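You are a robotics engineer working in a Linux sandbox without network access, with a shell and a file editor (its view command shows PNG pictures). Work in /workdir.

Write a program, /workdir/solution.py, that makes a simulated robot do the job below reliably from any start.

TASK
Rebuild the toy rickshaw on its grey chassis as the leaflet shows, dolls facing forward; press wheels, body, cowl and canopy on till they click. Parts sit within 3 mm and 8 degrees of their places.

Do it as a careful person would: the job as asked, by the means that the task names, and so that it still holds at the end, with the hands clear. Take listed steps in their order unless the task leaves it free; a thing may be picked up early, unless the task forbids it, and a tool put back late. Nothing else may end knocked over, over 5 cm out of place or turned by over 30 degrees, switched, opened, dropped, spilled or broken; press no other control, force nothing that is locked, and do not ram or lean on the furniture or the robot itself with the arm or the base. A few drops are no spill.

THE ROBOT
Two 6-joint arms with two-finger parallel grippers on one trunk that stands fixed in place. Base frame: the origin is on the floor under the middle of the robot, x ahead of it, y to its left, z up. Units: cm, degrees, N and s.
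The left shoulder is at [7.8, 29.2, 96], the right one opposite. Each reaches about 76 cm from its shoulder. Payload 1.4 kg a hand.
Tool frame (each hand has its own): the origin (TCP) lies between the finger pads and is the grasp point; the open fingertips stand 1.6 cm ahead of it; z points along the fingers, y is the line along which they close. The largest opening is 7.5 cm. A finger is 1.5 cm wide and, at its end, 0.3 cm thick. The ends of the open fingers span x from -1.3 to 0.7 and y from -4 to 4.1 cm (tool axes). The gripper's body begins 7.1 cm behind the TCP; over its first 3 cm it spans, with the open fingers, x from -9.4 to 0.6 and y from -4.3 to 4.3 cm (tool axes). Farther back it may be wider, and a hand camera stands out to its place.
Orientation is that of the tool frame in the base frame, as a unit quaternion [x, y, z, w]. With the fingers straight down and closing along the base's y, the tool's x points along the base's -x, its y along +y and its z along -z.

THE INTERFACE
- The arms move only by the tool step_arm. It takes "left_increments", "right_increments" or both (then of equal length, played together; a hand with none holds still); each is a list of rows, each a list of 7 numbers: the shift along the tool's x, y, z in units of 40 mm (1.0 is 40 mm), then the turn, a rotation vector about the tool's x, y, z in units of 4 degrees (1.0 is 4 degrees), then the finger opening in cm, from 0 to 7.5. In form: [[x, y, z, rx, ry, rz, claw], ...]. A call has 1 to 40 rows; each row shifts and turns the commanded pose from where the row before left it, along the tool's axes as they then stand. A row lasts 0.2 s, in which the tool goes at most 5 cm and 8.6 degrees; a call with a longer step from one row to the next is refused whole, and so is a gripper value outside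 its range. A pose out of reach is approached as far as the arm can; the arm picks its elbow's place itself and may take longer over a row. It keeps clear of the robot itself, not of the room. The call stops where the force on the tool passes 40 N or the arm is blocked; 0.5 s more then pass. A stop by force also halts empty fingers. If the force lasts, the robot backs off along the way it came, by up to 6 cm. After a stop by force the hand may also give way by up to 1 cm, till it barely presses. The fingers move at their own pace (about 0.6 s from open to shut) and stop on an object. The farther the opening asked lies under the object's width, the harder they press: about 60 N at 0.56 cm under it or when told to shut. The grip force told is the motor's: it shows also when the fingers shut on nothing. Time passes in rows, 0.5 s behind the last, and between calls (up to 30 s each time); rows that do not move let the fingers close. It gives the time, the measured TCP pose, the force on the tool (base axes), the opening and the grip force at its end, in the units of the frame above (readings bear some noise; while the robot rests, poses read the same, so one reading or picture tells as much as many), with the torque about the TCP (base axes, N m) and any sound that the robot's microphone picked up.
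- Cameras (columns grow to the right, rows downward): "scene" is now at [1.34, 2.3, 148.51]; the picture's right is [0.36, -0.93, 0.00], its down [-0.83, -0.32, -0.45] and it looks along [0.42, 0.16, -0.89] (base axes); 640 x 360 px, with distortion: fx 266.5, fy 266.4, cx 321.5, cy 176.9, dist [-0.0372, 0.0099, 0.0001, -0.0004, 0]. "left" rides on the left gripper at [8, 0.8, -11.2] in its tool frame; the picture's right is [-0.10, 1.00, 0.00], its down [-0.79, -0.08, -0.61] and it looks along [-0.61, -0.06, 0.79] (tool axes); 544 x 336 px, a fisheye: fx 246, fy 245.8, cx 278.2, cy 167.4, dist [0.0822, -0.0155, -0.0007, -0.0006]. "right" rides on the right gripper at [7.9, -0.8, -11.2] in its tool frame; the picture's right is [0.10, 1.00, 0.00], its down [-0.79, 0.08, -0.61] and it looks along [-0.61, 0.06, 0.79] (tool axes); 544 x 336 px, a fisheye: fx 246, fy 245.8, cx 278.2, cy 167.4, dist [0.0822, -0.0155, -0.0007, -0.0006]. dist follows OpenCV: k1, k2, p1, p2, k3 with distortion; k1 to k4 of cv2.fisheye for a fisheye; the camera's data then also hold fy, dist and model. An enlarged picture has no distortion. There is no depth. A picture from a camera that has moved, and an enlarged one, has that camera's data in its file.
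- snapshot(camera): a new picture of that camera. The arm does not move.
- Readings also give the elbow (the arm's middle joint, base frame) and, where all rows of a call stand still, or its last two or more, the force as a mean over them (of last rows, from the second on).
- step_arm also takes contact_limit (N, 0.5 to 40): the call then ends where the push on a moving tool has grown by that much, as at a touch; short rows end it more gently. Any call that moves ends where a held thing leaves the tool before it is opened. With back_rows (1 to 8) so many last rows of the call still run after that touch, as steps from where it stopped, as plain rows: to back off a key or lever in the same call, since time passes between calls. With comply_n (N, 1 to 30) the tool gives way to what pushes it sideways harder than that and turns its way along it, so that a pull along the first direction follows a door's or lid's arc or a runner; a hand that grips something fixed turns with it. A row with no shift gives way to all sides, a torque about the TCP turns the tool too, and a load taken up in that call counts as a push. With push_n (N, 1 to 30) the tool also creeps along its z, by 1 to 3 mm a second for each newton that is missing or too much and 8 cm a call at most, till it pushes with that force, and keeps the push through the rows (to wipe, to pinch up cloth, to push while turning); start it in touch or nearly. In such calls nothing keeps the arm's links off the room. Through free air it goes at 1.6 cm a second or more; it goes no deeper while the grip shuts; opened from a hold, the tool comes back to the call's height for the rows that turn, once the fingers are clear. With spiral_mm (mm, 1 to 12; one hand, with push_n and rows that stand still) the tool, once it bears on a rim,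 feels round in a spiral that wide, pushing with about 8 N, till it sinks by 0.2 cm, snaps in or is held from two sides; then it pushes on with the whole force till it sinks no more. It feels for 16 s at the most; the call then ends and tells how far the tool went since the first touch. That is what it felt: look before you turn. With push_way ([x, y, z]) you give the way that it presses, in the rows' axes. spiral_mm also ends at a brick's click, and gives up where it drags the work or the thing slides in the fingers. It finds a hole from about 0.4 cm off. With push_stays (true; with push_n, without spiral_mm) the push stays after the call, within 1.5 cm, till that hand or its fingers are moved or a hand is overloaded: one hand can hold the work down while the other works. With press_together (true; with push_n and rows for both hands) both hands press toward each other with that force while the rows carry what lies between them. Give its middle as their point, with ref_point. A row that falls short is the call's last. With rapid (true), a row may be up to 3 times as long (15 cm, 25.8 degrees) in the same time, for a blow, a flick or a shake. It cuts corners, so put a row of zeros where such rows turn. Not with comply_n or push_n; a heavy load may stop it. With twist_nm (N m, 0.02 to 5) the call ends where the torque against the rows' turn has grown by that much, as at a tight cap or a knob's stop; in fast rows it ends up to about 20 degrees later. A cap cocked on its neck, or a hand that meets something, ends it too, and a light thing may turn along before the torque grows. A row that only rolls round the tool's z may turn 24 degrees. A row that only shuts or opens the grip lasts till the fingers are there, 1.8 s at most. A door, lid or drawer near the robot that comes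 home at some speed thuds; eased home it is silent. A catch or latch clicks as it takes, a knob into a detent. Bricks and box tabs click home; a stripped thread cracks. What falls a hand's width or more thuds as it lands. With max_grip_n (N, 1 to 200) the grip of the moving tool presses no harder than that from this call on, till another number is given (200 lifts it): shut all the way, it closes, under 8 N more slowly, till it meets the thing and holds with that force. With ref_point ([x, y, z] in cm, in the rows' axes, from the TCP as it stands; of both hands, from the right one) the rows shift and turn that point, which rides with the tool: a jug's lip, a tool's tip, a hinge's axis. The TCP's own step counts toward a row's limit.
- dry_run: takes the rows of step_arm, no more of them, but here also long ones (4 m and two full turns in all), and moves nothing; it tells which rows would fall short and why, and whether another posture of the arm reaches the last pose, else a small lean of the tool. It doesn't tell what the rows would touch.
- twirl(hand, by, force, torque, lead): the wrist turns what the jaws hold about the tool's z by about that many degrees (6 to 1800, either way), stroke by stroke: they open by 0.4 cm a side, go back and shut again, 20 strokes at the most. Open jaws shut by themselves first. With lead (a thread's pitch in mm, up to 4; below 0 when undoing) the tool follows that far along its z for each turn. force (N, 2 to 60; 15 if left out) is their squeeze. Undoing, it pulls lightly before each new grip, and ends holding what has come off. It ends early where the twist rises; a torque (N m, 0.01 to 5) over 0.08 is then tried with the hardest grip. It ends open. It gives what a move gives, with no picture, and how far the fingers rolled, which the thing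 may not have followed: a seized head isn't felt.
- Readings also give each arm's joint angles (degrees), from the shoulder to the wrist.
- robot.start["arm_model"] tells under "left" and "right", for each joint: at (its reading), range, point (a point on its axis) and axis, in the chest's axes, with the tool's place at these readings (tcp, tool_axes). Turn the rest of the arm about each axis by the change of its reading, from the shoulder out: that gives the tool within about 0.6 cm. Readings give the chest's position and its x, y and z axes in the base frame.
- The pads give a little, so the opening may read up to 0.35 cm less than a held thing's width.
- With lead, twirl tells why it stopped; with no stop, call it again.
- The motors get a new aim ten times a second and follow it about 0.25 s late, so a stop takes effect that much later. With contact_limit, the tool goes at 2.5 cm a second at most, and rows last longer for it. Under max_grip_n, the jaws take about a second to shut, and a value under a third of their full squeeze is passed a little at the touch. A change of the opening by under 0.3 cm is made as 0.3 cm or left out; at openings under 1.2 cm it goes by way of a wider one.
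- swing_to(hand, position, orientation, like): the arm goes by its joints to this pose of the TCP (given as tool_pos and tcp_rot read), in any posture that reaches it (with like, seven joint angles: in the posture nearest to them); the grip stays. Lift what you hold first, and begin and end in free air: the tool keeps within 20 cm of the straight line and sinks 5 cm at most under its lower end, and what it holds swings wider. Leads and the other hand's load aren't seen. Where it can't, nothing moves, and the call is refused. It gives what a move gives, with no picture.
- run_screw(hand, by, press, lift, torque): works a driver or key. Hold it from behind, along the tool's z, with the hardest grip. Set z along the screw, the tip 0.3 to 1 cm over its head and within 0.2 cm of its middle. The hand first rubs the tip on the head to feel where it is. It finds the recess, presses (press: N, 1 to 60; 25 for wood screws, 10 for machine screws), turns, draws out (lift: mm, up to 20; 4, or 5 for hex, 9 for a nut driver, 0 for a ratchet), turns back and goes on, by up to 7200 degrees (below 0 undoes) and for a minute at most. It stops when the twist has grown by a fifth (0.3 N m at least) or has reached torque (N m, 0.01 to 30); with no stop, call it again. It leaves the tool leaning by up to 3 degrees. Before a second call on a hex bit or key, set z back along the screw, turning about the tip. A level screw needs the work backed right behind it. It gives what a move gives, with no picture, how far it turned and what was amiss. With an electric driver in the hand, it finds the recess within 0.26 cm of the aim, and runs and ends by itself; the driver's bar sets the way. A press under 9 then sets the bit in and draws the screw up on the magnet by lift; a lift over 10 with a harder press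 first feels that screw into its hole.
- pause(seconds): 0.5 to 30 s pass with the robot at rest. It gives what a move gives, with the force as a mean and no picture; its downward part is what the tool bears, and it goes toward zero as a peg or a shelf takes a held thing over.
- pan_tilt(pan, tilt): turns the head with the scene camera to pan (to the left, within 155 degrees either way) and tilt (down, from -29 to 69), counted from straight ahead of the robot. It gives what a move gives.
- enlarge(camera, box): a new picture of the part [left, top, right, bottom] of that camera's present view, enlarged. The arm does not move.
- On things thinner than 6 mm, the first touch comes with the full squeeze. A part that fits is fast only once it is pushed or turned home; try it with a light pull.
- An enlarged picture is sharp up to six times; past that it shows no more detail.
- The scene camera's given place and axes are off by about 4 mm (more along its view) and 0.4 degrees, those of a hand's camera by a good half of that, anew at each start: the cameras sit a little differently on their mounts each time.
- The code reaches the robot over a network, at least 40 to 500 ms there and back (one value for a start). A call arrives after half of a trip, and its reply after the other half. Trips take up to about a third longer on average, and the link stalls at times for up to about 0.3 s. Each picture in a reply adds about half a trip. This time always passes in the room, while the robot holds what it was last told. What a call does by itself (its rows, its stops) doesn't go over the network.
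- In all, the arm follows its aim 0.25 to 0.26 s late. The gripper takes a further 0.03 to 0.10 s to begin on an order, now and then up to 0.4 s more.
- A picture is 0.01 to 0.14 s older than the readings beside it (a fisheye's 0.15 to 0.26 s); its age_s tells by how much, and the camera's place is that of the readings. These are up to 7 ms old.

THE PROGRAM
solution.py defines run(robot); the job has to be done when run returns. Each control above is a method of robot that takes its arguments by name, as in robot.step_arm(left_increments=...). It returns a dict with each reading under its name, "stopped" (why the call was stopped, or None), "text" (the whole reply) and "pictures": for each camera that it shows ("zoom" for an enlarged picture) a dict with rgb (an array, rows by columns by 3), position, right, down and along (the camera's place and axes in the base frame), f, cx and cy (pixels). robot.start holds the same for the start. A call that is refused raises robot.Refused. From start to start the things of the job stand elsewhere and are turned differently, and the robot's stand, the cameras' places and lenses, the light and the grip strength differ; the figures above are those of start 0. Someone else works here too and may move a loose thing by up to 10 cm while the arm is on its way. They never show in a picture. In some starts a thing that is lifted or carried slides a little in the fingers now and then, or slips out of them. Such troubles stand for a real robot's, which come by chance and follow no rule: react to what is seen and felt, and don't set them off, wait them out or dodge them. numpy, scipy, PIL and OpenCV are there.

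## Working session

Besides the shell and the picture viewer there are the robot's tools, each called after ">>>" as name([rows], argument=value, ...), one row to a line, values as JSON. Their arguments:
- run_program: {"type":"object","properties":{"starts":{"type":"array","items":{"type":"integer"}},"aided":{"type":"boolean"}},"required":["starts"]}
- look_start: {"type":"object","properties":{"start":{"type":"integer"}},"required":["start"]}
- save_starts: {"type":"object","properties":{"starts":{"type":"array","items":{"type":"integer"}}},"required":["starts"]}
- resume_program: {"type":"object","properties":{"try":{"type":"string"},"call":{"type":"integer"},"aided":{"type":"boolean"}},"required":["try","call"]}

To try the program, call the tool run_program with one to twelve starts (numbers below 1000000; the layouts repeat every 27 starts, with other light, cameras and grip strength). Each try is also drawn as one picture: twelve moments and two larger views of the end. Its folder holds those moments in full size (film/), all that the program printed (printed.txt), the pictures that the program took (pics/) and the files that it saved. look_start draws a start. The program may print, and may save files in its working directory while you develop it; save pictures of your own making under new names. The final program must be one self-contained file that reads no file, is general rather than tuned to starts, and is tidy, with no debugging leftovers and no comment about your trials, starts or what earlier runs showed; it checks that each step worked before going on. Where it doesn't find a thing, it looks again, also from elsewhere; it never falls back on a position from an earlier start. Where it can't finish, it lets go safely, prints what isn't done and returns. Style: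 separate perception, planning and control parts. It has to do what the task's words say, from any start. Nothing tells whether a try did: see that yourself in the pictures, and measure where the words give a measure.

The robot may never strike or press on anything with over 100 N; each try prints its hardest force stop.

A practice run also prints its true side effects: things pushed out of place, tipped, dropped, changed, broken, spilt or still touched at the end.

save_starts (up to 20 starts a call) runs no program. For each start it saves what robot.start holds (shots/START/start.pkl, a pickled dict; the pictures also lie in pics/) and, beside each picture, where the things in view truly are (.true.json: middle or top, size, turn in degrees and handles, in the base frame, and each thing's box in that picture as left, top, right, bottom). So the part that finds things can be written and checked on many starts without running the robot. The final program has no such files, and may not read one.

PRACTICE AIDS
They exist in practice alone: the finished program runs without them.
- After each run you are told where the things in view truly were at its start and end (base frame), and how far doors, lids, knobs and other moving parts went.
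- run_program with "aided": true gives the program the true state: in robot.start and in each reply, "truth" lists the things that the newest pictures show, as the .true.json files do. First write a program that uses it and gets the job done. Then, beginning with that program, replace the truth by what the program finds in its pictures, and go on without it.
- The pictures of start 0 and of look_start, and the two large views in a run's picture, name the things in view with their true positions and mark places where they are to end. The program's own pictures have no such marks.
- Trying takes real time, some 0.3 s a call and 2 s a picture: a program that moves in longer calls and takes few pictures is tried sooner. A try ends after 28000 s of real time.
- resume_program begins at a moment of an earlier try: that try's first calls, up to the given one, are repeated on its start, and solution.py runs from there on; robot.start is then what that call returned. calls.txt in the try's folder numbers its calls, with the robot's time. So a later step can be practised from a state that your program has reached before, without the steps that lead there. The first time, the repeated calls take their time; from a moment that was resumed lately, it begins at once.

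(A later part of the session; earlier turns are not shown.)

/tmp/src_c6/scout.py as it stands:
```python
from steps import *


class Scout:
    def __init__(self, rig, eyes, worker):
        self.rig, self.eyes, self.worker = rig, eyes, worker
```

```bash
cd /workdir; cat src/vision.py src/spot.py
```

```text
import functools
import cv2
import numpy as np
from scipy.ndimage import gaussian_filter1d, grey_dilation, maximum_filter1d
from geo import *
from shapes import *


def tones(rgb):
    """Lightness and two colour differences, on a scale that shadows change little."""
    r, g, b = np.moveaxis(np.log(np.asarray(rgb, np.float32) + 40), -1, 0)
    return np.stack([(r + g + b) / 3, (r - g) * 0.9, (b - g) * 0.9], -1)


class Picture:
    """A camera picture with its lens; `pose` is the camera's place as the robot reads it."""

    def __init__(self, data):
        self.rgb = data["rgb"]
        self.pose = pose(data["position"], orthonormal(np.array([data["right"], data["down"], data["along"]]).T))
        self.focal = np.array([data["f"], data.get("fy", data["f"])])
        self.centre = np.array([data["cx"], data["cy"]])
        self.fisheye = np.asarray(data["dist"]) if data.get("model") == "fisheye" else None
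        self.size = np.array(self.rgb.shape[1::-1])
        self.tones, self.blurs = tones(cv2.GaussianBlur(self.rgb.astype(np.float32), (0, 0), 0.6)), {}

    def _bend(self, angle):
        return angle * (1 + sum(k * angle ** (2 * i + 2) for i, k in enumerate(self.fisheye)))

    def pixels(self, points):
        """Pixels of points given in the camera's frame."""
        if self.fisheye is None:
            return points[..., :2] / np.maximum(points[..., 2:], 1e-3) * self.focal + self.centre
        out = np.linalg.norm(points[..., :2], axis=-1, keepdims=True) + 1e-9
        angle = np.minimum(np.arctan2(out, points[..., 2:]), 1.7)
        return points[..., :2] / out * self._bend(angle) * self.focal + self.centre

    def rays(self, pixels):
        """Unit rays, in the camera's frame, through pixels."""
        flat = (np.asarray(pixels, float) - self.centre) / self.focal
        if self.fisheye is None:
            return unit(np.concatenate([flat, np.ones_like(flat[..., :1])], -1))
        bent = np.linalg.norm(flat, axis=-1, keepdims=True) + 1e-9
        angles = np.linspace(0, 1.6, 400)
        angle = np.interp(bent, self._bend(angles), angles)
        return np.concatenate([flat / bent * np.sin(angle), np.cos(angle)], -1)

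    def blurred(self, pixels):
        level = int(round(2 * np.log2(max(pixels, 0.5))))
        if level not in self.blurs:
            self.blurs[level] = cv2.GaussianBlur(self.tones, (0, 0), 2 ** (level / 2))
        return self.blurs[level]

    def inside(self, pixels, margin=2):
        return np.all((pixels > margin) & (pixels < self.size - 1 - margin), -1)

    def sample(self, pixels, image=None):
        pixels = pixels.astype(np.float32)
        return cv2.remap(self.tones if image is None else image, pixels[..., 0], pixels[..., 1], cv2.INTER_LINEAR,
                         borderMode=cv2.BORDER_REPLICATE)


def first_hits(placed, rays):
    """Depth and colour of what each ray from the camera meets; `placed` holds (shape, pose in the camera)."""
    depth, colour = np.full(len(rays), np.inf), np.tile(np.array(COLOURS["table"], float), (len(rays), 1))
    for shape, t in placed:
        hit, solid = shape.cast(inv(t)[:3, 3], rays @ t[:3, :3])
        nearer = hit < depth
        depth[nearer], colour[nearer] = hit[nearer], shape.colours[solid[nearer]]
    return depth, colour


CLEAR_EDGE = 0.45  # the rating from which an edge counts in full


class Outline:
    """The edges of a shape that a picture should show, and how well the picture shows an edge beside each."""

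    def __init__(self, picture, shape, t, others=(), most=420):
        point = apply(t, shape.point)
        ray = unit(point)
        local = ray @ t[:3, :3]
        facing_a, facing_b = -np.sum(shape.face_a * local, 1), -np.sum(shape.face_b * local, 1)
        rim = facing_a * facing_b < 0
        index = np.flatnonzero(rim | (shape.sharp & (facing_a > 0) & (facing_b > 0)))
        across = np.cross(shape.tangent[index], local[index])
        weight = np.linalg.norm(across, axis=1) * shape.length[index] * shape.trust[index]
        across = unit(across)
        across *= np.where(np.sum(across * (shape.face_a + shape.face_b)[index], 1) < 0, -1, 1)[:, None]
        normal = across @ t[:3, :3].T
        point = point[index] + normal * shape.radius[index, None]
        keep = np.flatnonzero(picture.inside(picture.pixels(point), 4) & (point[:, 2] > 1) & (weight > 0.01))
        if len(keep) > 2 * most:
            weight *= len(keep) / (2 * most)
            keep = keep[np.linspace(0, len(keep) - 1, 2 * most).astype(int)]
        index, point, normal, weight = index[keep], point[keep], normal[keep], weight[keep]
        distance = np.linalg.norm(point, axis=1)
        rays = unit(np.vstack([point + 0.045 * normal, point - 0.045 * normal]))
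        depth, colour = first_hits([(shape, t), *others], rays)
        depth = depth.reshape(2, -1) - distance
        contrast = -np.diff(tones(colour).reshape(2, -1, 3), axis=0)[0]
        distinct = np.linalg.norm(contrast, axis=1) > 0.25
        rim = rim[index]
        seen = (depth[0] > np.where(rim, -0.03, -0.25)) & (depth[1] > -0.45) & (depth[1] < 0.45)
        seen &= distinct | ~rim | (depth[0] > 0.15)
        glancing = rim & shape.sharp[index] & (np.maximum(facing_a, facing_b)[index] < 0.25)
        weight *= np.where(distinct, 1.0, 0.3) * np.where(glancing, 0.4, 1.0)
        self.index, self.weight, self.distinct, self.rim = index[seen], weight[seen], distinct[seen], rim[seen]
        self.point, self.normal, self.contrast = point[seen], normal[seen], contrast[seen]
        self.local_point, self.local_normal = apply(inv(t), self.point), self.normal @ t[:3, :3]
        self.slopes = np.hstack([self.local_normal, np.cross(self.local_point, self.local_normal) * [1, 1, shape.alike > 0]])
        self.picture = picture
        self.pixel = picture.pixels(self.point)
        tangent = unit(picture.pixels(self.point + 0.01 * np.cross(self.normal, unit(self.point))) - self.pixel)
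        outward = (picture.pixels(self.point + 0.01 * self.normal) - self.pixel) / 0.01
        outward -= tangent * np.sum(outward * tangent, 1, keepdims=True)
        self.scale = np.linalg.norm(outward, axis=1)
        self.tangent, self.outward = tangent, unit(outward)

    def __len__(self):
        return len(self.index)

    def doubt(self, covariance):
        """By how many cm the outline may be off if the pose has this covariance."""
        return np.sqrt(np.average(np.sum(self.slopes @ covariance * self.slopes, 1), weights=self.weight))

    def search(self, span):
        """Rates each step, up to `span` pixels to both sides of each point, as a place for its edge."""
        self.span = span = int(np.ceil(span)) + 3
        steps = np.arange(-span, span + 1)
        line = self.pixel[:, None] + steps[:, None] * self.outward[:, None]
        width = np.clip(0.07 * np.median(self.scale), 1.0, 3.0)
        strips = [self.picture.sample(line + s * width * self.tangent[:, None]) for s in (-1, 0, 1)]
        slope = gaussian_filter1d(sum(strips) / 3, 0.9, axis=1, order=1, mode="nearest")
        plain = np.linalg.norm(slope, axis=2)
        signed = np.einsum("nsc,nc->ns", slope, unit(self.contrast))
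        doubt = np.interp(np.linalg.norm(self.contrast, axis=1), [0.25, 0.5, 0.9], [1.0, 0.7, 0.25])
        strength = np.maximum(signed, doubt[:, None] * plain)
        askew = np.linalg.norm(strips[2] - strips[0], axis=2) / (2 * width)
        clear = np.maximum(strength - 0.8 * askew - 0.004, 0)
        full = 0.012 + 0.03 * np.sum(self.contrast ** 2, 1, keepdims=True)
        peak = strength >= maximum_filter1d(strength, 3, axis=1)
        self.rating = np.where(peak & self.picture.inside(line, 1), clear / (clear + full), 0)
        self.rating[:, [0, -1]] = 0
        bend = np.minimum(np.roll(strength, 1, 1) + np.roll(strength, -1, 1) - 2 * strength, -1e-9)
        self.place = steps + np.clip((np.roll(strength, 1, 1) - np.roll(strength, -1, 1)) / (2 * bend), -0.5, 0.5)
        return self

    def offsets(self, t):
        """How many pixels outward each edge point lies if the shape stands at `t`."""
        moved = apply(t, self.local_point)
        return np.sum((self.picture.pixels(moved) - self.pixel) * self.outward, 1)

    def match(self, offsets, slack):
        """For each point, the way in pixels to its likeliest edge, and that edge's merit."""
        gap = self.place - offsets[:, None]
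        merit = self.rating ** 2 * np.exp(-0.5 * (gap / slack) ** 2)
        best = merit.argmax(1)[:, None]
        return np.take_along_axis(gap, best, 1)[:, 0], np.take_along_axis(merit, best, 1)[:, 0]

    def likeness(self, poses, slack):
        """For each pose, how well the colours `slack` cm within and beyond the outline differ as they should."""
        chosen = np.flatnonzero(self.distinct)
        chosen = chosen[::1 + len(chosen) // 70]
        points = self.local_point[chosen] + np.multiply.outer((slack, -slack), self.local_normal[chosen])
        pixels = self.picture.pixels(apply(poses.astype(np.float32), points.reshape(-1, 3).astype(np.float32)))
        beyond, within = np.split(self.picture.sample(pixels, self.picture.blurred(0.4 * slack * np.median(self.scale))), 2, 1)
        contrast, weight = self.contrast[chosen], self.weight[chosen]
        found = np.einsum("mnc,nc->mn", beyond - within, unit(contrast).astype(np.float32))
        return found / (np.abs(found) + 0.3 * norm(contrast)) @ weight / (weight.sum() + 1e-9)

    def agreement(self, t=None):
        """The share of the outline that has an edge right on it."""
        gap = self.place - (0 if t is None else self.offsets(t)[:, None])
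        slack = np.maximum(1.2, 0.04 * self.scale)[:, None]
        found = np.max(np.minimum(self.rating / CLEAR_EDGE, 1) * (np.abs(gap) < slack), 1)
        return float(self.weight @ found / (self.weight.sum() + 1e-9))


SCATTER = np.vstack([np.zeros(6), np.random.default_rng(0).normal(size=(1999, 6))])


def scan(outline, shape, guess, covariance, count):
    """Tries ever nearer poses about a guess; gives the one whose colours look most like the picture, and how like."""
    middle = pose(shape.middle)
    root = np.linalg.cholesky(adjoint(inv(middle)) @ covariance @ adjoint(inv(middle)).T + 1e-10 * np.eye(6))
    best = np.zeros((1, 6))
    for slack, width, share in ((0.3, 1.4, 1), (0.2, 0.45, 3), (0.12, 0.15, 5)):
        tries = np.resize(best, (count // share, 6)) + width * SCATTER[:count // share]
        twists = tries @ root.T
        poses = guess @ middle @ pose(twists[:, :3], rot(twists[:, 3:])) @ inv(middle)
        merit = outline.likeness(poses, slack) - 0.004 * np.sum(tries ** 2, 1)
        best = tries[np.argsort(-merit)[:6]]
    return poses[merit.argmax()], merit.max()


def alignments(outline, covariance):
    """A few small and unlike twists of a shape that bring much of its outline onto edges of the picture."""
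    doubt, scale = outline.doubt(covariance), np.median(outline.scale)
    root = np.linalg.cholesky(covariance + 1e-10 * np.eye(6)) * min(1, 0.3 / doubt)
    outline.search(np.clip(3.2 * doubt, 0.15, 1) * scale)
    slopes = (outline.slopes * outline.scale[:, None] @ root).astype(np.float32)
    weight, steps = outline.weight / outline.weight.sum(), outline.rating.shape[1]
    best = np.zeros((1, 6))
    for slack, width, count, kept in ((0.09, 1.3, 2000, 8), (0.06, 0.35, 1000, 8), (0.04, 0.12, 660, 3)):
        reach = max(1, slack * scale)
        bell = -0.5 * (np.arange(-int(2.5 * reach), int(2.5 * reach) + 1) / reach) ** 2
        found = np.exp(grey_dilation(np.log(np.minimum(outline.rating / CLEAR_EDGE, 1) + 1e-9), structure=bell[None]))
        found[:, [0, -1]] = 0
        tries = np.resize(best, (count, 6)) + width * SCATTER[:count]
        offsets = tries.astype(np.float32) @ slopes.T
        places = np.clip((offsets + outline.span + 0.5).astype(np.int32), 0, steps - 1) + steps * np.arange(len(found))
        merit = found.ravel()[places] @ weight - 0.004 * np.sum(tries ** 2, 1)
        order, chosen = np.argsort(-merit)[:300], []
        while len(order) and len(chosen) < kept:
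            chosen.append(order[0])
            order = order[(offsets[order] - offsets[order[0]]) ** 2 @ weight > (0.07 * scale) ** 2]
        best = tries[chosen]
    return best[merit[chosen] > merit.max() - 0.08] @ root.T


class Fit:
    """The pose near `start` that suits both a shape's edges in a picture and a guess with its covariance."""

    def __init__(self, picture, shape, guess, covariance, others, start, slack):
        self.picture, self.shape, self.guess, self.others = picture, shape, guess, others
        self.pose, self.information, self.stiffness = start, np.zeros((6, 6)), np.linalg.inv(covariance)
        for slack in np.geomspace(slack, 0.042, 2 + (slack > 0.13)):
            self._settle(slack)

    def _settle(self, slack):
        outline = Outline(self.picture, self.shape, self.pose, self.others)
        self.extent, self.agreement = outline.weight.sum(), 0.0
        if len(outline) < 6:
            return
        scale = np.median(outline.scale)
        outline.search(max(3.0, 2.5 * slack * scale))
        slopes = np.column_stack([outline.slopes, outline.rim]) * outline.scale[:, None]
        swelling = 0.0
        for narrowing in (1.0, 0.8, 0.6, 0.5, 0.4):
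            reach = max(0.9, narrowing * slack * scale)
            gap, merit = outline.match(outline.offsets(self.pose) + swelling * slopes[:, 6], reach)
            weight = merit * outline.weight / (0.3 + (0.012 * scale) ** 2 + 0.1 * reach ** 2)
            normal, pull = (slopes.T * weight) @ slopes, slopes.T @ (weight * gap)
            firmness = 1 / (0.012 ** 2 + (0.3 / scale) ** 2)
            normal[6, 6] += firmness
            pull[6] -= firmness * swelling
            self.information = normal[:6, :6] - np.outer(normal[6, :6], normal[6, :6]) / normal[6, 6]
            normal[:6, :6] += self.stiffness
            pull[:6] -= self.stiffness @ self.twist
            step = np.linalg.solve(normal, pull)
            self.pose, swelling = self.pose @ twist_pose(step[:6]), swelling + step[6]
        self.agreement = outline.agreement(self.pose)

    @property
    def twist(self):
        return pose_twist(inv(self.guess) @ self.pose)

    @property
    def surprise(self):
        """How many standard deviations the fit lies from the guess."""
        return float(np.sqrt(self.twist @ self.stiffness @ self.twist))

    @property
    def merit(self):
        return self.agreement - 0.004 * self.surprise ** 2


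def best_fit(picture, shape, guess, covariance, others):
    """The best of the fits that begin at the guess, where the colours point, and where nearby edges do."""
    fit = functools.partial(Fit, picture, shape, guess, covariance, others)
    outline = Outline(picture, shape, guess, others, 130)
    doubt = outline.doubt(covariance) if len(outline) > 5 else 0
    slack = np.clip(2 * doubt, 0.1, 0.22)
    fits = [fit(guess, slack)]

    def best():
        return max((each for each in fits if each.extent >= 0.7 * fits[0].extent), key=lambda each: each.merit)
< truncated lines 279-296 >
..."""
    wanted = 0.75 * (tones(colours) - tones(COLOURS["table"]))
    off, strength, hue = seen[..., None, :] - wanted, norm(wanted[:, 1:]), unit(wanted[:, 1:] + 1e-6)
    paler, beside = np.sum(off[..., 1:] * hue, -1), off[..., 1] * hue[:, 1] - off[..., 2] * hue[:, 0]
    misfit = (off[..., 0] / 0.33) ** 2 + (paler / (0.07 + 0.35 * strength)) ** 2 + (beside / (0.07 + 0.15 * strength)) ** 2
    return np.exp(-0.5 * misfit) * np.clip(norm(seen)[..., None] / norm(wanted) * 4 - 0.8, 0, 1)


def bareness(seen):
    """How much such tones look like the table, a tray or a faint shadow on them."""
    return np.clip((seen[..., 0] + 0.45) / 0.35, 0, 1) * np.clip((0.4 - norm(seen[..., 1:])) / 0.2, 0, 1)


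def swollen(image, pixels):
    return cv2.dilate(image, cv2.getStructuringElement(cv2.MORPH_ELLIPSE, (2 * int(pixels) + 1,) * 2))


def facing(picture, shape, poses, others):
    """For some turns of a doll about its axis, how well its skin and hair lie where the picture shows them."""
    head, steps = apply(poses[0], HEAD), np.linspace(-0.75, 0.75, 30)
    axes, disc = frame_along(head, (0, 1, 0)), np.array([(a, b, 0) for a in steps for b in steps if np.hypot(a, b) < 0.75])
    rays = unit(head + disc @ axes.T)
    rays = rays[first_hits(others, rays)[0] > norm(head)]
    white = np.median(picture.tones[picture.tones[..., 0] >= np.percentile(picture.tones[..., 0], 80)], 0)
    warmth = (picture.sample(picture.pixels(rays)[None])[0] - white) @ (0, 1, -1) if len(rays) else np.zeros(0)
    skin = [np.all(first_hits([(shape, t)], rays)[1] == COLOURS["skin"], 1) for t in poses]
    return skin @ np.clip((warmth - 0.22) / 0.12, -1, 1)


class Overview:
    """A picture of the table from above, made ready for seeking things in it. Poses are in the camera's frame."""

    STRIDE = 3

    def __init__(self, picture, table, known):
        self.picture = picture
        self.pixels = np.stack(np.meshgrid(*(np.arange(1, size, self.STRIDE) for size in picture.size)), -1)
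        self.rays = picture.rays(self.pixels)
        self.update(table, known)
        self.scale = picture.focal[0] / np.percentile(self.distances(self.rays, 0), 30)
        coarse, size = picture.sample(self.pixels, picture.blurred(1.4)), self.scale / self.STRIDE
        white = np.median(coarse[(coarse[..., 0] >= np.percentile(coarse[..., 0], 65))], 0)
        light = cv2.morphologyEx(coarse[..., 0], cv2.MORPH_CLOSE, np.ones((int(9 * size),) * 2))
        light = cv2.GaussianBlur(np.maximum(light, white[0] - 0.3), (0, 0), 2 * size)
        self.tones = picture.tones - white
        self.tones[..., 0] += white[0] - cv2.resize(light, tuple(picture.size))

    def update(self, table, known):
        """`table` is a level pose on the table's top; `known` holds the shapes and poses of what is known to be there."""
        self.table, self.known = table, known
        self.cover = first_hits(known, self.rays.reshape(-1, 3))[0].reshape(self.rays.shape[:2])

    def distances(self, rays, height):
        """How far along each ray it is to this height over the table."""
        return (self.table[:3, 3] @ self.table[:3, 2] + height) / np.minimum(rays @ self.table[:3, 2], -0.05)

    def shows(self, points, margin=4):
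        """Which points are in the picture and not behind anything known."""
        pixels = self.picture.pixels(points)
        cells = np.clip(pixels // self.STRIDE, 0, np.array(self.cover.shape[::-1]) - 1).astype(int)
        return self.picture.inside(pixels, margin) & (self.cover[cells[..., 1], cells[..., 0]] > norm(points) - 1)

    def seen(self, pixels, blur):
        return self.picture.sample(pixels, cv2.GaussianBlur(self.tones, (0, 0), blur))

    def spots(self, shape, likely, count):
        """Rays toward the patches that have the colours and the size of a shape. `likely` is a test for points."""
        size, distances = shape.reach * self.scale / self.STRIDE, self.distances(self.rays, 1.2)
        alike = resemblance(self.seen(self.pixels, 1), shape.main_colours).astype(np.float32)
        ends = np.rint(2 * size * (1 + turn("z", np.arange(0, 180, 15))[:, None, :2, 0] * [[1], [-1]])).astype(int)
        rods = [cv2.line(np.zeros((int(4 * size) + 2,) * 2, np.uint8), *map(tuple, pair.tolist()), 1) for pair in ends]
        alike -= np.max([cv2.morphologyEx(swollen(alike, 1), cv2.MORPH_OPEN, rod) for rod in rods], 0).reshape(alike.shape)
        alike = np.maximum(alike, 0) * (1 - swollen(np.uint8(self.cover < distances + 1), 1))[..., None]
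        near, far = (cv2.GaussianBlur(alike, (0, 0), share * size).reshape(alike.shape) for share in (0.35, 1.3))
        merit = np.sqrt(np.maximum(near - far, 0)).mean(-1)
        peaks = (merit >= swollen(merit, 0.6 * size)) & (merit > 0.12)
        peaks[peaks] = likely(apply(inv(self.table), self.rays[peaks] * distances[peaks, None]))
        return self.rays[peaks][np.argsort(-merit[peaks])[:count]]

    def guesses(self, shape, ray):
        """Tries a shape in each rest and heading near a ray; gives merits and unlike poses, the best first."""
        cell, inner, slide = shape.reach / 10, 12, 5
        axes, distance = frame_along(ray, (0, 1, 0)), self.distances(ray, 1.2)
        steps = np.arange(-inner - slide, inner + slide + 1) * cell
        rays = unit(ray * distance + steps[:, None, None] * axes[:, 0] + steps[:, None] * axes[:, 1])
        pixels = self.picture.pixels(rays)
        seen = self.seen(pixels, max(0.5, 0.35 * cell * self.scale))
        colours, kinds = np.unique(shape.colours, axis=0, return_inverse=True)
        layers = np.dstack([resemblance(seen, colours), bareness(seen)])
        cover = np.where(self.picture.inside(pixels), first_hits(self.known, rays.reshape(-1, 3))[0].reshape(rays.shape[:2]), 0)
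        layers[np.isfinite(cover), -1] = 0.75
        layers[cover < distance + 1, :-1] = 0.25
        windows = np.lib.stride_tricks.sliding_window_view(layers, (2 * inner + 1,) * 2, (0, 1)).reshape((2 * slide + 1) ** 2, -1)
        shifts, core, found = rays[inner:-inner, inner:-inner].reshape(-1, 3), rays[slide:-slide, slide:-slide].reshape(-1, 3), []
        for rest, _ in shape.rests:
            height = apply(rest, shape.middle)[2] + 0.2
            alike = (shape.alike or 24) if abs(rest[2, 2]) > 0.9 else 1
            for turned in pose(axes=self.table[:3, :3]) @ turn("z", np.arange(0, 360 / alike, 15)) @ rest:
                turned[:3, 3] = -turned[:3, :3] @ shape.middle
                t = pose(ray * self.distances(ray, height)) @ turned
                depth, solid = shape.cast(inv(t)[:3, 3], core @ t[:3, :3])
                within = np.isfinite(depth)
                ring = swollen(np.uint8(within).reshape(2 * inner + 1, -1), 2).ravel() - within
                inside = (kinds.ravel()[solid] == np.arange(len(colours))[:, None]) * within
                merits = windows[:, :inside.size] @ inside.ravel() / within.sum() * (windows[:, inside.size:] @ ring / ring.sum())
                best = shifts[merits.argmax()]
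                found.append((merits.max() + 0.03 * (rest[2, 2] > 0.9), pose(best * self.distances(best, height)) @ turned))
        unlike = []
        for merit, t in sorted(found, key=lambda entry: -entry[0]):
            if all(angle_between(t, shape.nearest_alike(other, t)) > 50 for _, other in unlike):
                unlike.append((merit, t))
        return unlike

    def proof(self, picture, shape, guesses, doubt):
        """Fits guesses in a sharper picture. Gives the best fit, marked as `sure` or not, or None if none is good.
        `doubt` is that of the table's pose."""
        fits = []
        for count, (likeness, t) in enumerate(guesses[:10]):
            best = max((fit.agreement for fit, *_ in fits), default=None)
            if likeness < 0.6 * guesses[0][0] or best and (best < min(0.12 * count, 0.5) or best > 0.95 and likeness < 0.85 * guesses[0][0]):
                break
            middle = apply(t, shape.middle)
            level, sight = (inv(t) @ pose(middle, axes) for axes in (self.table[:3, :3], frame_along(middle, (0, 1, 0))))
            lever = adjoint(inv(t @ level) @ self.table)
            unsure, aside = np.sqrt(np.diag(lever @ doubt @ lever.T)), 0.1 + 0.04 * shape.reach
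            covariance = spread((aside, aside, 0.35 + 1.2 * unsure[2]), 0, sight)
            fit = best_fit(picture, shape, t, covariance + spread(0, (*(2 + 4 / shape.reach + np.degrees(unsure[3:5])), 8), level), self.known)
            chief, colours = self.colouring(shape, fit.pose)
            if chief > 0.28 and fit.extent > 2 * shape.reach and self.has_room(shape, fit.pose):
                fits.append((fit, likeness, chief, colours))
            elif not fits and count > 3:
                break
        if not fits:
            return None
        extent = max((fit for fit, *_ in fits), key=lambda fit: fit.merit).extent
        ratings = np.array([(fit.merit - 0.5) * fit.extent / extent + 0.3 * (likeness + colours) for fit, likeness, _, colours in fits])
        best, likeness, chief, _ = fits[ratings.argmax()]
        rivals = [shape.turn_between(fit.pose, best.pose) > 35 for fit, *_ in fits]
        best.sure = bool(best.merit > 0.78 and np.all(ratings[rivals] < ratings.max() - 0.08))
        return best if best.merit > 0.72 or best.merit > 0.5 and best.merit + 0.5 * (chief + likeness) > 1.25 else None

    def colouring(self, shape, t):
        """How well the picture shows a shape's colours at a pose: its chief colour, and all of them."""
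        middle, steps = apply(t, shape.middle), np.linspace(-shape.reach, shape.reach, 45)
        axes = frame_along(middle, (0, 1, 0))
        rays = unit(middle + steps[:, None, None] * axes[:, 0] + steps[:, None] * axes[:, 1]).reshape(-1, 3)
        depth, colours = first_hits([(shape, t)], rays)
        shown = (depth < first_hits(self.known, rays)[0]) & self.picture.inside(self.picture.pixels(rays))
        if not shown.any():
            return 0, 0
        colours, kinds = np.unique(colours[shown], axis=0, return_inverse=True)
        alike = resemblance(self.seen(self.picture.pixels(rays[shown])[None], 0.5)[0], colours)[np.arange(shown.sum()), kinds.ravel()]
        chief = np.all(colours == shape.main_colours[0], 1)[kinds.ravel()]
        return alike[chief].sum() / (chief.sum() + 0.05 * len(chief)), alike.mean()

    def has_room(self, shape, t):
        """Whether a shape can be at a pose, and is mostly in sight there."""
        skin = np.column_stack([apply(t, shape.skin[:, :3]), shape.skin[:, 3]])
        return self.shows(skin[:, :3]).mean() > 0.6 and all(other.gap(at, skin) > -0.45 for other, at in self.known)

    def ridges(self, sign):
        """For eight directions, how much each pixel looks like a thin line on pale ground: bright, or with sign -1 dark."""
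        light, width, maps = self.tones[..., 0], max(2.0, (0.3 + 0.08 * sign) * self.scale), []
        offsets = np.stack(np.meshgrid(*[np.arange(-12, 13)] * 2, 0), -1)[:, :, 0]
        for axes in turn("z", np.arange(8) * 22.5)[:, :3, :3]:
            along, across, _ = np.moveaxis(offsets @ axes, -1, 0)
            strips = [np.exp(-0.5 * (along / 3) ** 2 - 0.5 * ((across - side * width) / 0.6) ** 2) for side in (0, -1, 1)]
            middle, *sides = (cv2.filter2D(light, -1, strip / strip.sum()) for strip in strips)
            ridge = np.maximum(np.min(sign * (middle - np.array(sides)), 0) - 0.008, 0)
            maps.append(np.float32(ridge / (ridge + 0.015) * (np.min(sides, 0) > -0.35)))
        return np.maximum(maps - np.roll(maps, 4, 0), 0)

    def traces(self, shape, headings):
        """The poses in which a standing shape's lines and prints suit the picture best, with the share that is seen."""
        sign, points, tangents = shape.lines
        layers = [*self.ridges(sign), *(np.float32(resemblance(self.tones, [COLOURS[colour]])[..., 0]) for colour, _ in shape.prints)]

        def scores(poses, slack):
            maps = np.array([cv2.GaussianBlur(swollen(layer, slack * self.scale), (0, 0), 0.5 + 0.3 * slack * self.scale) for layer in layers])

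            def support(here, layer):
                columns, rows = np.moveaxis(np.clip(self.picture.pixels(here) + 0.5, 0, self.picture.size - 1).astype(int), -1, 0)
                return np.mean((maps[layer, rows, columns] - 0.12 - 0.1 * slack) * self.shows(here), 1)

            for batch in np.array_split(poses.astype(np.float32), 1 + len(poses) // 3000):
                here, there = (apply(batch, p) for p in (points, points + 0.3 * tangents))
                ways = np.rint(heading(self.picture.pixels(there) - self.picture.pixels(here)) / 22.5).astype(int) % 8
                yield support(here, ways) + sum(support(apply(batch, spots), 8 + n) / 3 for n, (_, spots) in enumerate(shape.prints))

        spots = np.stack(np.meshgrid(np.arange(30, 95, 1.5), np.arange(-50, 70, 1.5), 0), -1).reshape(-1, 3)
        poses = (self.table @ pose(spots)[self.picture.inside(self.picture.pixels(apply(self.table, spots)))][:, None]
                 @ turn("z", headings)).reshape(-1, 4, 4)
        merit, best = np.concatenate(list(scores(poses, 0.9))), []
        while len(best) < 4 and np.isfinite(merit).any():
            best.append(poses[merit.argmax()])
            merit[apart(poses, best[-1]) < 4] = -np.inf
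        best = np.reshape(best, (-1, 4, 4))
        for slack, width in ((0.45, 1), (0.2, 0.5), (0.1, 0.25), (0, 0.12), (0, 0.05)) if len(best) else ():
            twists = SCATTER[:500] * width * [0.7, 0.7, 0.5, 0.02, 0.02, 0.04]
            poses = best[:, None] @ pose(twists[:, :3], rot(twists[:, 3:]))
            merit = np.concatenate(list(scores(poses.reshape(-1, 4, 4), slack))).reshape(len(best), -1)
            best = poses[np.arange(len(best)), merit.argmax(1)]
        return sorted(zip(merit.max(-1, initial=0), best), key=lambda entry: -entry[0]) if len(best) else []

    def brink(self, points):
        """The table's front edge: the nearest long step in lightness before some points on the table.
        Gives a level pose on it whose x points to the table, in the table's frame; or None."""
        lines = shift(y=points[:, 1].mean()) @ pose(np.outer(np.arange(12, 60, 0.25), (1, 0, 0)))[:, None] @ turn("z", np.arange(-15, 15, 0.5))
        lines = lines[apply(inv(lines), points)[..., 0].min(-1) > 1]
        on, off = (apply(self.table @ lines, np.outer(np.arange(-36, 37, 1.5), (0, 1, 0)) + [x, 0, 0]) for x in (0.45, -0.45))
        shown = self.shows(on) & self.shows(off)
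        steps = np.subtract(*(self.picture.sample(self.picture.pixels(side))[..., 0] for side in (on, off))) if len(lines) else shown
        shares = np.sum(np.clip(steps / 0.08, 0, 1) * shown, 1) / np.maximum(shown.sum(1), 20)
        clear = shares > max(0.55, 0.85 * shares.max(initial=0))
        return lines[clear][np.argmax((lines[:, 0, 3] + 20 * shares)[clear])] if clear.any() else None
```

```bash
cd /workdir; cat src/scout.py src/eyes.py src/belief.py
```

```text
import functools
import numpy as np
from scipy.ndimage import gaussian_filter
from geo import *
from spot import *
from steps import *


class Finder:
    """Goes through one overview of a hand: checks the known things in it and seeks the lost ones."""

    def __init__(self, eyes, hand, point):
        self.rig, self.eyes, self.hand = eyes.rig, eyes, hand
        self.view = Overview(hand.picture(point, 0.62 * norm(point - hand.camera.pose[:3, 3])), *self.expected())

    def expected(self, but=()):
        """The table, and the things whose places are well known, as the camera should see them."""
        seen = inv(self.hand.camera.pose)
        return seen @ self.rig.table.pose, [(thing.shape, seen @ thing.pose) for thing in self.rig.scenery if thing not in but
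                                            and self.vagueness(thing) < 0.6 + thing.shape.reach / 20]

    def vagueness(self, thing):
        return np.sqrt(np.linalg.eigvalsh(self.rig.belief.doubt(self.hand.camera, thing)[:3, :3])[-1])

    def go_through(self):
        loose = sorted((thing for thing in self.rig.things if not thing.holder and thing.shape.lines is None),
                       key=lambda thing: -thing.shape.reach)
        traced = self.trace(LEAFLET, np.arange(-40, 41, 4), 0.32), self.trace(TRAY, np.arange(0, 180, 5), 0.32)
        for thing in loose:
            if thing.found and thing.parent is self.rig.table:
                self.check(thing)
        for index, thing in enumerate(loose):
            if not thing.found and all(other.found for other in loose[:index] if other.shape is thing.shape):
                self.seek(thing)
        if not traced[1]:
            self.trace(TRAY, np.arange(0, 180, 5), 0.32)
        self.view.update(*self.expected())

    def trace(self, shape, headings, least):
        """Finds the leaflet or the trays; tells whether one was seen."""
        rig, camera, left = self.rig, self.hand.camera, [thing for thing in self.rig.things if thing.shape is shape]
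        self.view.update(*self.expected(left))
        taken, traces = [], self.view.traces(shape, headings)
        for (merit, t), (next_best, _) in zip(traces, traces[1:]):
            if merit + 0.6 * (merit - next_best) < least or not left or any(norm((t - other)[:3, 3]) < 22 for other in taken):
                continue
            taken.append(t)
            thing = min(left, key=lambda thing: norm((thing.pose - camera.pose @ t)[:3, 3]) if thing.found else 22)
            left.remove(thing)
            t = shape.nearest_alike(t, inv(camera.pose) @ thing.pose)
            noise = np.sqrt(0.5 / merit) * np.array([(0.3, 0.3, 0.5), (1.5, 1.5, 1)])
            if thing.found and rig.belief.surprise(camera, thing, t, *noise) < 5:
                rig.belief.tell(camera, thing, t, *noise)
            elif not thing.found or merit > 1.2 * least:
                self.enter(thing, t, spread(*noise))
                settle(rig, thing)
        return bool(taken)

    def enter(self, thing, t, covariance):
        thing.place(self.hand.camera, t, covariance)
        thing.attach(self.rig.table)
        thing.found = True

    def is_near(self, thing, points):
        """Which points on the table may be where a thing was last seen."""
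        return norm((points - apply(thing.local, thing.shape.middle))[:, :2]) < 1.5 + 3 * self.vagueness(thing)

    def twins(self, thing):
        return [other for other in self.rig.things if other.shape is thing.shape and other is not thing and other.found
                and not other.holder]

    def check(self, thing):
        """Measures a thing that is in sight. If it is not clearly where it should be, it is recognised anew."""
        camera, belief = self.hand.camera, self.rig.belief
        self.view.update(*self.expected(thing.members))
        if not self.in_sight(thing.shape, inv(camera.pose) @ thing.pose, 0.8):
            return
        picture = self.vagueness(thing) < 0.6 and self.hand.picture(thing.middle, thing.shape.reach + 2)
        clear = thing.sure and picture and self.eyes.fit(picture, self.hand, thing).agreement > 0.85
        fit = not clear and (picture or not self.twins(thing)) and self.recognise(thing, functools.partial(self.is_near, thing))
        if fit:
            fit.pose = thing.shape.nearest_alike(fit.pose, inv(camera.pose) @ thing.pose)
            if belief.surprise(camera, thing, fit.pose, 0.4, (4, 4, 90 if thing.shape.round else 4)) < 4:
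                thing.sure |= fit.sure
            elif fit.sure or not thing.sure or fit.merit > 0.72 and self.eyes.fit(fit.picture, self.hand, thing).agreement < fit.agreement - 0.1:
                return self.take_in(thing, fit)
            else:
                fit = None
        if picture:
            thing.found = self.eyes.take_in(picture, self.hand, thing) is not False
        elif fit:
            thing.loosen(spread(0, (0, 0, 90 * thing.shape.round)))
            belief.absorb(camera, thing, fit)

    def seek(self, thing):
        def likely(points):
            taken = [self.is_near(twin, points) for twin in self.twins(thing)]
            return (distances_out(self.rig, points).min(0) < 70) & (points[:, 0] > 15) & ~np.any(taken, 0)

        self.view.update(*self.expected())
        fit = self.recognise(thing, likely)
        if fit:
            self.take_in(thing, fit)

    def take_in(self, thing, fit):
        self.enter(thing, fit.pose, spread(2, 20))
        self.rig.belief.absorb(self.hand.camera, thing, fit)
        thing.sure = fit.sure
        settle(self.rig, thing)

    def in_sight(self, shape, t, share):
        points, lens = apply(t, shape.skin[:, :3]), self.hand.lens
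        return np.mean(self.view.shows(points) & lens.inside(lens.pixels(points))) > share

    def recognise(self, thing, likely):
        """Enlarges the places that look most like a thing with all that sits on it; gives the fit that proves it there."""
        shape = functools.reduce(lambda whole, part: whole.joined(part.shape, inv(thing.pose) @ part.pose), thing.members[1:], thing.shape)
        view, camera, fits = self.view, self.hand.camera, []
        places = [view.guesses(shape, ray) for ray in view.spots(shape, likely, 8)]
        places = [guesses for guesses in places if guesses[0][0] > 0.27 and self.in_sight(shape, guesses[0][1], 0.6)]
        for guesses in sorted(places, key=lambda guesses: -guesses[0][0])[:3]:
            picture = self.hand.picture(apply(camera.pose @ guesses[0][1], shape.middle), shape.reach + 2)
            fits.append(view.proof(picture, shape, guesses, self.rig.belief.doubt(camera, self.rig.table)))
            if fits[-1] and fits[-1].merit > 0.78:
                break
        return max(filter(None, fits), key=lambda fit: fit.merit, default=None)


def settle(rig, thing):
    """Takes in that a thing lies flat on the table or in a tray, if it looks so."""
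    trays = [tray for tray in rig.things if tray.shape is TRAY and tray.found]
    beyond = min((np.max(np.abs(apply(inv(tray.pose) @ thing.pose, thing.shape.corners)[:, :2]) - TRAY.high[:2], 1) for tray in trays),
                 key=np.min, default=np.ones(1))
    if thing.shape.lines is not None or beyond.min() > 0 and len(trays) == 2:
        height, cm, degrees = 0, 0.03, 0.5
    elif beyond.max() < 0:
        height, cm, degrees = TRAY_FLOOR, 0.03, 0.5
    else:
        height, cm, degrees = TRAY_FLOOR / 2 + 0.4 * (beyond.min() < 0), 0.35, 3
    foot, steadiness = max(((thing.free_spin() @ inv(rest), steadiness) for rest, steadiness in thing.shape.rests),
                           key=lambda entry: (thing.local @ entry[0])[2, 2])
    now, degrees = thing.local @ foot, max(degrees, 4 * (5 < steadiness < 10))
    flat = shift(*now[:2, 3], height) @ turn("z", heading(now[:3, 0]))
    if thing.shape.lines is not None or rig.belief.surprise(rig.table, thing, flat, (30, 30, 0.15 + cm), (1 + degrees, 1 + degrees, 90), foot) < 3.5:
        rig.belief.tell(rig.table, thing, flat, (30, 30, cm), (degrees, degrees, 90), foot)


class Scout:
    """Chooses where the hands look, till everything is found."""

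    def __init__(self, rig, eyes, worker):
        self.rig, self.eyes, self.worker = rig, eyes, worker
        for name, shape in (("leaflet", LEAFLET), ("tray", TRAY), ("tray", TRAY), ("block", BLOCK)):
            Thing(rig, name, shape)
        self.looks = []

    @property
    def lost(self):
        return [thing for thing in self.rig.things if not thing.found and thing.shape is not BLOCK]

    def survey(self):
        """Finds the things and the table's extent. Both hands look at the middle, so that they agree on it."""
        rig = self.rig
        self.search()
        found = [thing for thing in rig.things if thing.found and thing.shape is not LEAFLET]
        if not found:
            raise Trouble("nothing is found on the table")
        brinks = []
        for hand in rig.hands:
            points = np.vstack([apply(thing.local, thing.shape.corners) for thing in found])
            finder = self.look(hand, np.r_[(points.min(0) + points.max(0))[:2] / 2 - (4, 0), rig.level], lambda sights: 12 * (1 + sights[:, 2]))
            brinks.append(finder and Overview(hand.picture(), *finder.expected()).brink(points))
        rig.ground, rig.fences = bounds(rig, points, [brink for brink in brinks if brink is not None])
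        self.search()

    def search(self, thorough=False):
        """Looks where lost things are likeliest, from ever other sides; if thorough, at the whole table."""
        rig, unseen = self.rig, np.ones(GROUND.shape[:2])
        for tray in rig.things:
            if tray.shape is TRAY and any(thing.parent and norm(thing.middle - tray.middle) < 17 for thing in self.lost):
                tray.found = False
        sought = set(self.lost)
        for count in range(10):
            wanted = [thing for thing in self.lost if thing.shape.pinches or count < 5]
            if not wanted and not (thorough and np.mean(unseen[rig.ground > 0]) > 0.25 and count < 5):
                self.confirm()
                wanted = [thing for thing in self.lost if thing.shape.pinches]
                if not wanted:
                    break
            ground = np.dstack([GROUND, np.full(unseen.shape, rig.level + 1)])
            screens = self.screens()
            odds = unseen * lying_odds(rig, wanted, ground, screens)
            point = ground[np.unravel_index(gaussian_filter(odds, 7, mode="constant").argmax(), odds.shape)]
            nearby = odds * np.exp(-(norm(ground - point) / 12) ** 2) * np.random.default_rng(0).uniform(size=odds.shape)
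            spots = ground.reshape(-1, 3)[np.argsort(-nearby, None)[:24]]
            for hand in self.hands_for(point):
                finder = self.look(hand, point, lambda sights: 12 * (1 + sights[:, 2]) + 8 * hidden(spots, sights, screens))
                if finder:
                    unseen[finder.view.shows(apply(inv(hand.camera.pose), ground), 25)] *= 0.05
                    break
            unseen[norm(ground - point) < 10] *= 0.7
            sought.update(self.lost)
        for thing in sought:
            if thing.found:
                settle(rig, thing)
            for part in thing.members[1:] if not thing.found else ():
                part.found = False

    def confirm(self):
        """Looks from near and from the side at the things that might lie otherwise than they seemed to."""
        for thing in [thing for thing in self.rig.things if thing.shape.pinches] * 2:
            if thing.found and not thing.sure:
                points, screens = apply(thing.pose, thing.shape.skin[::8, :3]), self.screens(thing)
                lengthwise = thing.pose[:3, np.argmax(thing.shape.high - thing.shape.low)]
                any(self.look(hand, thing.middle, lambda sights: 12 * (sights[:, 2] + 0.6) ** 2 + 2 * (sights @ lengthwise) ** 2
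                              + 10 * hidden(points, sights, screens), thing.shape.reach + np.array([20, 25, 31]))
                    for hand in self.hands_for(thing.middle))
        for thing in self.rig.things:
            thing.sure = True

    def screens(self, but=None):
        return [(thing.shape, thing.pose) for thing in self.rig.scenery if isinstance(thing, Thing) and not thing.holder and thing is not but]

    def hands_for(self, point):
        return sorted(self.rig.hands, key=lambda hand: norm((point - hand.chain.base)[:2]) + 25 * bool(hand.load))

    def look(self, hand, point, wish, distances=(44, 38, 50, 30)):
        """Looks at a point from a new side and goes through what is seen; gives None if the hand can't get there."""
        self.get_ready(hand, point)
        if not self.worker.view(hand, point, lambda sights: wish(sights) + self.staleness(point, sights), distances):
            return None
        self.looks.append((point, unit(point - hand.camera.pose[:3, 3])))
        finder = Finder(self.eyes, hand, point)
        finder.go_through()
        return finder

    def get_ready(self, hand, point):
        """Clears the room over a point for a hand, and shuts its fingers so that they hide less."""
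        column = np.array([(*point[:2], point[2] + height, 12) for height in (10, 25, 40)])
        for each in self.rig.hands:
            self.worker.rise(each)
        if gap_between(Room(hand).mate, column) < 4:
            self.worker.make_way(self.rig.other(hand), column)
        hand.claw = 0

    def staleness(self, point, sights):
        """What it costs to look at a point as it has been looked at lately."""
        return sum(3 * np.exp(-(norm(point - earlier) / 10) ** 2 - (angle_to(sights, sight) / 22) ** 2) for earlier, sight in self.looks[-8:])

    def face(self, doll):
        """Finds which way a doll faces: from its sides, and best from its front."""
        merits, spins, hand, screens = 0, turn("z", np.arange(0, 360, 4)), self.hands_for(doll.middle)[0], self.screens(doll)
        self.get_ready(hand, doll.middle)
        for count in range(3):
            head = apply(doll.pose, HEAD)
            if not self.worker.view(hand, head, lambda sights: 12 * (sights[:, 2] + 0.45) ** 2 + 12 * hidden(head[None], sights, screens)
                                    + 3 * count * (sights @ doll.pose[:3, 0]) + self.staleness(head, sights)):
                continue
            self.looks.append((head, unit(head - hand.camera.pose[:3, 3])))
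            picture = hand.picture(doll.middle, 4)
            doll.loosen(spread(0, (0, 0, 15)))
            if not self.eyes.take_in(picture, hand, doll):
                doll.found = False
                raise Trouble(f"the {doll.name} is not where it was")
            merits += facing(picture, doll.shape, inv(hand.camera.pose) @ doll.pose @ spins, self.eyes.others(hand, doll))
            doll.reframe(spins[merits.argmax()])
            merits = np.roll(merits, -merits.argmax())
            doll.loosen(spread(0, (0, 0, 5)))
            self.eyes.take_in(picture, hand, doll)
            if count and self.looks[-1][1] @ doll.pose[:3, 0] < -0.4:
                break
import numpy as np
from geo import *
from rig import *
from plan import *


class Eyes:
    """Measures things in the hands' pictures and tells the belief."""

    def __init__(self, rig):
        self.rig = rig

    def others(self, hand, thing):
        view = inv(hand.camera.pose)
        return [(other.shape, view @ other.pose) for other in self.rig.scenery if other is not thing]

    def fit(self, picture, hand, thing, extra=0, start=None):
        doubt = self.rig.belief.doubt(hand.camera, thing) + FIT_NOISE + extra
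        problem = picture, thing.shape, inv(hand.camera.pose) @ thing.pose, doubt, self.others(hand, thing)
        return best_fit(*problem) if start is None else Fit(*problem, start, 0.06)

    def take_in(self, picture, hand, thing):
        """Fits a thing where it is believed to be; one that is free to shift, also a little beside that.
        Tells whether it was seen there; None if it should be hidden."""
        fit = first = self.fit(picture, hand, thing)
        if fit.extent < 1.5:
            return None
        free = isinstance(thing, Thing) and not isinstance(thing.parent, Thing)
        leeway, least = (0.25, 4), 0.55
        for wider in ((0.25, 4), (0.9, 12)) if free else ():
            if fit.agreement < 0.85:
                second = self.fit(picture, hand, thing, self.shifts(hand, thing, *wider)[2])
                if second.extent > 0.7 * first.extent and second.agreement > fit.agreement + 0.1 + 0.7 / second.extent:
                    fit, leeway, least = second, wider, 0.68
        if fit.agreement < least or fit.extent < 1.5:
            return False
        if free and (fit is not first or fit.surprise > 3.5):
            fit = self.allow_for(fit, hand, thing, leeway)
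        self.rig.belief.absorb(hand.camera, thing, fit)
        return True

    @staticmethod
    def shifts(hand, thing, cm, degrees):
        """The covariances of a slide of the thing and of a sway of the hand, and what both do to the view."""
        slide, sway = thing.play(cm, degrees), spread(cm / 3, degrees / 6) * (thing.holder is not hand)
        lever = adjoint(inv(thing.pose) @ hand.tool.pose)
        return slide, sway, slide + lever @ sway @ lever.T

    def allow_for(self, fit, hand, thing, leeway):
        """Loosens the belief just enough to explain a fit, and fits anew from there."""
        slide, sway, both = self.shifts(hand, thing, *leeway)
        doubt = self.rig.belief.doubt(hand.camera, thing) + FIT_NOISE
        share = next((s for s in 0.5 ** np.arange(7, 0, -1) if fit.twist @ np.linalg.solve(doubt + s * both, fit.twist) < 8), 1)
        thing.loosen(share * slide)
        hand.tool.loosen(share * sway)
        return self.fit(fit.picture, hand, thing, start=fit.pose)

    def measure(self, hand, things, point=None, radius=None):
        """Takes an enlarged picture about the first thing, or a point, and tells which things were seen in it."""
        point = things[0].middle if point is None else point
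        picture = hand.picture(point, radius or things[0].shape.reach + 1.5)
        return [self.take_in(picture, hand, thing) for thing in things]

    def know_fingers(self, hand):
        """Finds how the camera sits on the hand."""
        return self.measure(hand, [hand.tool], apply(hand.tool.pose, (0, 0, -0.5)), 6.5)[0]
import numpy as np
from geo import *
from vision import *


class Belief:
    """One Gaussian over the errors of the arms, the cameras and the things: an extended Kalman filter."""

    def __init__(self):
        self.nodes, self.covariance = [], np.zeros((0, 0))

    def enrol(self, node, covariance):
        start, size = len(self.covariance), len(covariance)
        self.covariance = np.pad(self.covariance, (0, size))
        self.covariance[start:, start:] = covariance
        self.nodes.append(node)
        return slice(start, start + size)

    def slope(self, a, b):
        """How the pose of `b` as seen from `a` (None: the room) changes with the errors, in the axes of `b`."""
        return b.slope() if a is None else b.slope() - adjoint(inv(b.pose) @ a.pose) @ a.slope()

    def doubt(self, a, b):
        slope = self.slope(a, b)
        return slope @ self.covariance @ slope.T

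    def _correct(self, a, b, at, target, noise, information):
        """Moves frame `at` on `b` toward `target` in `a`, as far as the covariances and `noise` let it."""
        total = np.zeros(len(self.covariance))
        for _ in range(3):
            slope = adjoint(inv(at)) @ self.slope(a, b)
            shared = self.covariance @ slope.T
            prior = slope @ shared + noise
            miss = pose_twist(inv(b.pose @ at) @ (target if a is None else a.pose @ target))
            step = shared @ np.linalg.solve(prior, miss + slope @ total) - total
            for node in self.nodes:
                node.nudge(step[node.span])
            total += step
        weight = np.linalg.inv(prior) if information is None else np.linalg.solve(np.eye(6) + information @ prior,
                                                                                  information)
        self.covariance -= shared @ weight @ shared.T
        self.covariance = (self.covariance + self.covariance.T) / 2

    def tell(self, a, b, expected, cm, degrees, at=np.eye(4)):
        """Takes in that frame `at` on `b` lies at `expected` in `a`, within these spreads."""
        self._correct(a, b, at, expected, spread(cm, degrees), None)

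    def surprise(self, a, b, expected, cm, degrees, at=np.eye(4)):
        """By how many standard deviations such a tale differs from the belief."""
        lever, miss = adjoint(inv(at)), pose_twist(inv(b.pose @ at) @ a.pose @ expected)
        return np.sqrt(miss @ np.linalg.solve(lever @ self.doubt(a, b) @ lever.T + spread(cm, degrees), miss))

    def absorb(self, camera, thing, fit):
        sight = inv(fit.pose)[:3, 3]
        depth = np.r_[unit(sight), 0, 0, 0] * 0.02 * max(norm(sight) - 24, 0)
        self._correct(camera, thing, np.eye(4), fit.pose, FIT_NOISE + np.outer(depth, depth), fit.information)


FIT_NOISE = spread(0.012, 0.2)


class Frame:
    """A pose that is fixed to a parent (None: the room) and known only within some spread."""

    def __init__(self, belief, parent, local, cm, degrees):
        self.belief, self.parent, self.local = belief, parent, local
        self.span = belief.enrol(self, spread(cm, degrees))

    @property
    def pose(self):
        return self.local if self.parent is None else self.parent.pose @ self.local

    def slope(self):
        slope = np.zeros((6, len(self.belief.covariance)))
        if self.parent is not None:
            slope = adjoint(inv(self.local)) @ self.parent.slope()
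        slope[:, self.span] += np.eye(6)
        return slope

    def nudge(self, step):
        self.local = self.local @ twist_pose(step)

    def _restate(self, slope):
        change = np.eye(len(self.belief.covariance))
        change[self.span] = slope
        self.belief.covariance = change @ self.belief.covariance @ change.T

    def attach(self, parent):
        """From now on it moves with `parent`."""
        self._restate(self.belief.slope(parent, self))
        self.parent, self.local = parent, self.pose if parent is None else inv(parent.pose) @ self.pose

    def reframe(self, t):
        """It has turned out to lie at `t` of where it was thought."""
        self._restate(adjoint(inv(t)) @ np.eye(len(self.belief.covariance))[self.span])
        self.local = self.local @ t

    def loosen(self, covariance):
        """It may have moved by so much."""
        self.belief.covariance[self.span, self.span] += covariance

    def place(self, parent, local, covariance):
        """Forgets what was known and starts from a new guess."""
        self.belief.covariance[self.span] = self.belief.covariance[:, self.span] = 0
        self.parent, self.local = parent, local
        self.loosen(covariance)


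class Wrist:
    """The true pose of a tool. It differs from the read one by each joint's offset, its give under the arm's weight
    and its play, by the first joint's backlash, and by a wobble. Play and wobble are forgotten as the arm moves on."""

    OFFSET, GIVE, PLAY = [1.5, 1.5, 1.5, 2, 2, 3], [0, 0.1, 0.1, 0.4, 0.4, 0.4], [0.05, 0.03, 0.03, 0.06, 0.1, 0.1]
    VARIANCE = np.r_[np.radians([*OFFSET, *GIVE, *PLAY]) ** 2, np.diag(spread(0.2, 0.5))]
    BACKLASH = 0.12

    def __init__(self, belief, chain, read, joints):
        self.belief, self.chain, self.read, self.joints = belief, chain, read, joints
        self.errors, self.lag = np.zeros(24), 0.0
        self.span = belief.enrol(self, np.diag(self.VARIANCE))
        self.nudge(0)

    def _true_joints(self, joints, errors, lag):
        give = errors[6:12] * self.chain.weight_torques(joints)
        return joints + np.degrees(errors[:6] + give + errors[12:18]) + lag * np.eye(6)[0]

    def _error(self, joints, errors, lag):
        return inv(self.chain.pose(joints)) @ self.chain.pose(self._true_joints(joints, errors, lag)) @ twist_pose(errors[18:])

    def nudge(self, step):
        self.errors = self.errors + step
        self.true_joints = self._true_joints(self.joints, self.errors, self.lag)
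        self.pose = self.read @ self._error(self.joints, self.errors, self.lag)

    def slope(self):
        tool, points, axes = self.chain.forward(self.true_joints)
        turns = np.hstack([np.cross(axes, tool[:3, 3] - points) @ tool[:3, :3], axes @ tool[:3, :3]]).T
        slope = np.zeros((6, len(self.belief.covariance)))
        slope[:, self.span] = np.hstack([turns, turns * self.chain.weight_torques(self.joints), turns, np.eye(6)])
        return slope

    def _kept(self, read, joints):
        """The shares of the errors that are left after a move to these readings."""
        way = np.linalg.norm(read[:3, 3] - self.read[:3, 3]) / 30 + angle_between(read, self.read) / 60
        play = np.exp(-np.abs(joints - self.joints) / 0.25 - min(0.3, 10 * way))
        return np.r_[np.ones(12), play, np.full(6, np.exp(-(way / 0.7) ** 2 - 0.03 * way - 0.0003))]

    def as_read(self, goal):
        """What the motors will read when the tool truly stands at `goal`."""
        now, then = self.chain.inverse(np.array([self.pose, goal]))
        lag = np.clip(self.lag - 4 * (then - now)[0], -self.BACKLASH, self.BACKLASH)
        left = self.errors * self._kept(goal @ inv(self.pose) @ self.read, self.joints + then - now)
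        return goal @ inv(self._error(2 * then - self._true_joints(then, left, lag), left, lag))

    def moved_to(self, read, joints, passed=()):
        """Takes in new readings, and the poses that the motors have passed on the way to them."""
        swings = self.chain.inverse(np.array([self.read, *passed, read]))[:, 0]
        behind = swings - swings[-1]
        last = np.r_[behind[0], behind[np.abs(behind) > 3 * self.BACKLASH]][-1]
        kept, covariance = self._kept(read, joints), self.belief.covariance
        self.read, self.joints, self.lag = read, joints, np.clip(self.lag + last, -self.BACKLASH, self.BACKLASH)
        covariance[self.span] *= kept[:, None]
        covariance[:, self.span] *= kept
        covariance[self.span, self.span] += np.diag((1 - kept ** 2) * self.VARIANCE)
        self.nudge(self.errors * (kept - 1))

    def loosen(self, covariance):
        """A load may have bent the arm by so much more than its motors tell."""
        wobble = slice(self.span.stop - 6, self.span.stop)
        self.belief.covariance[wobble, wobble] += covariance
```

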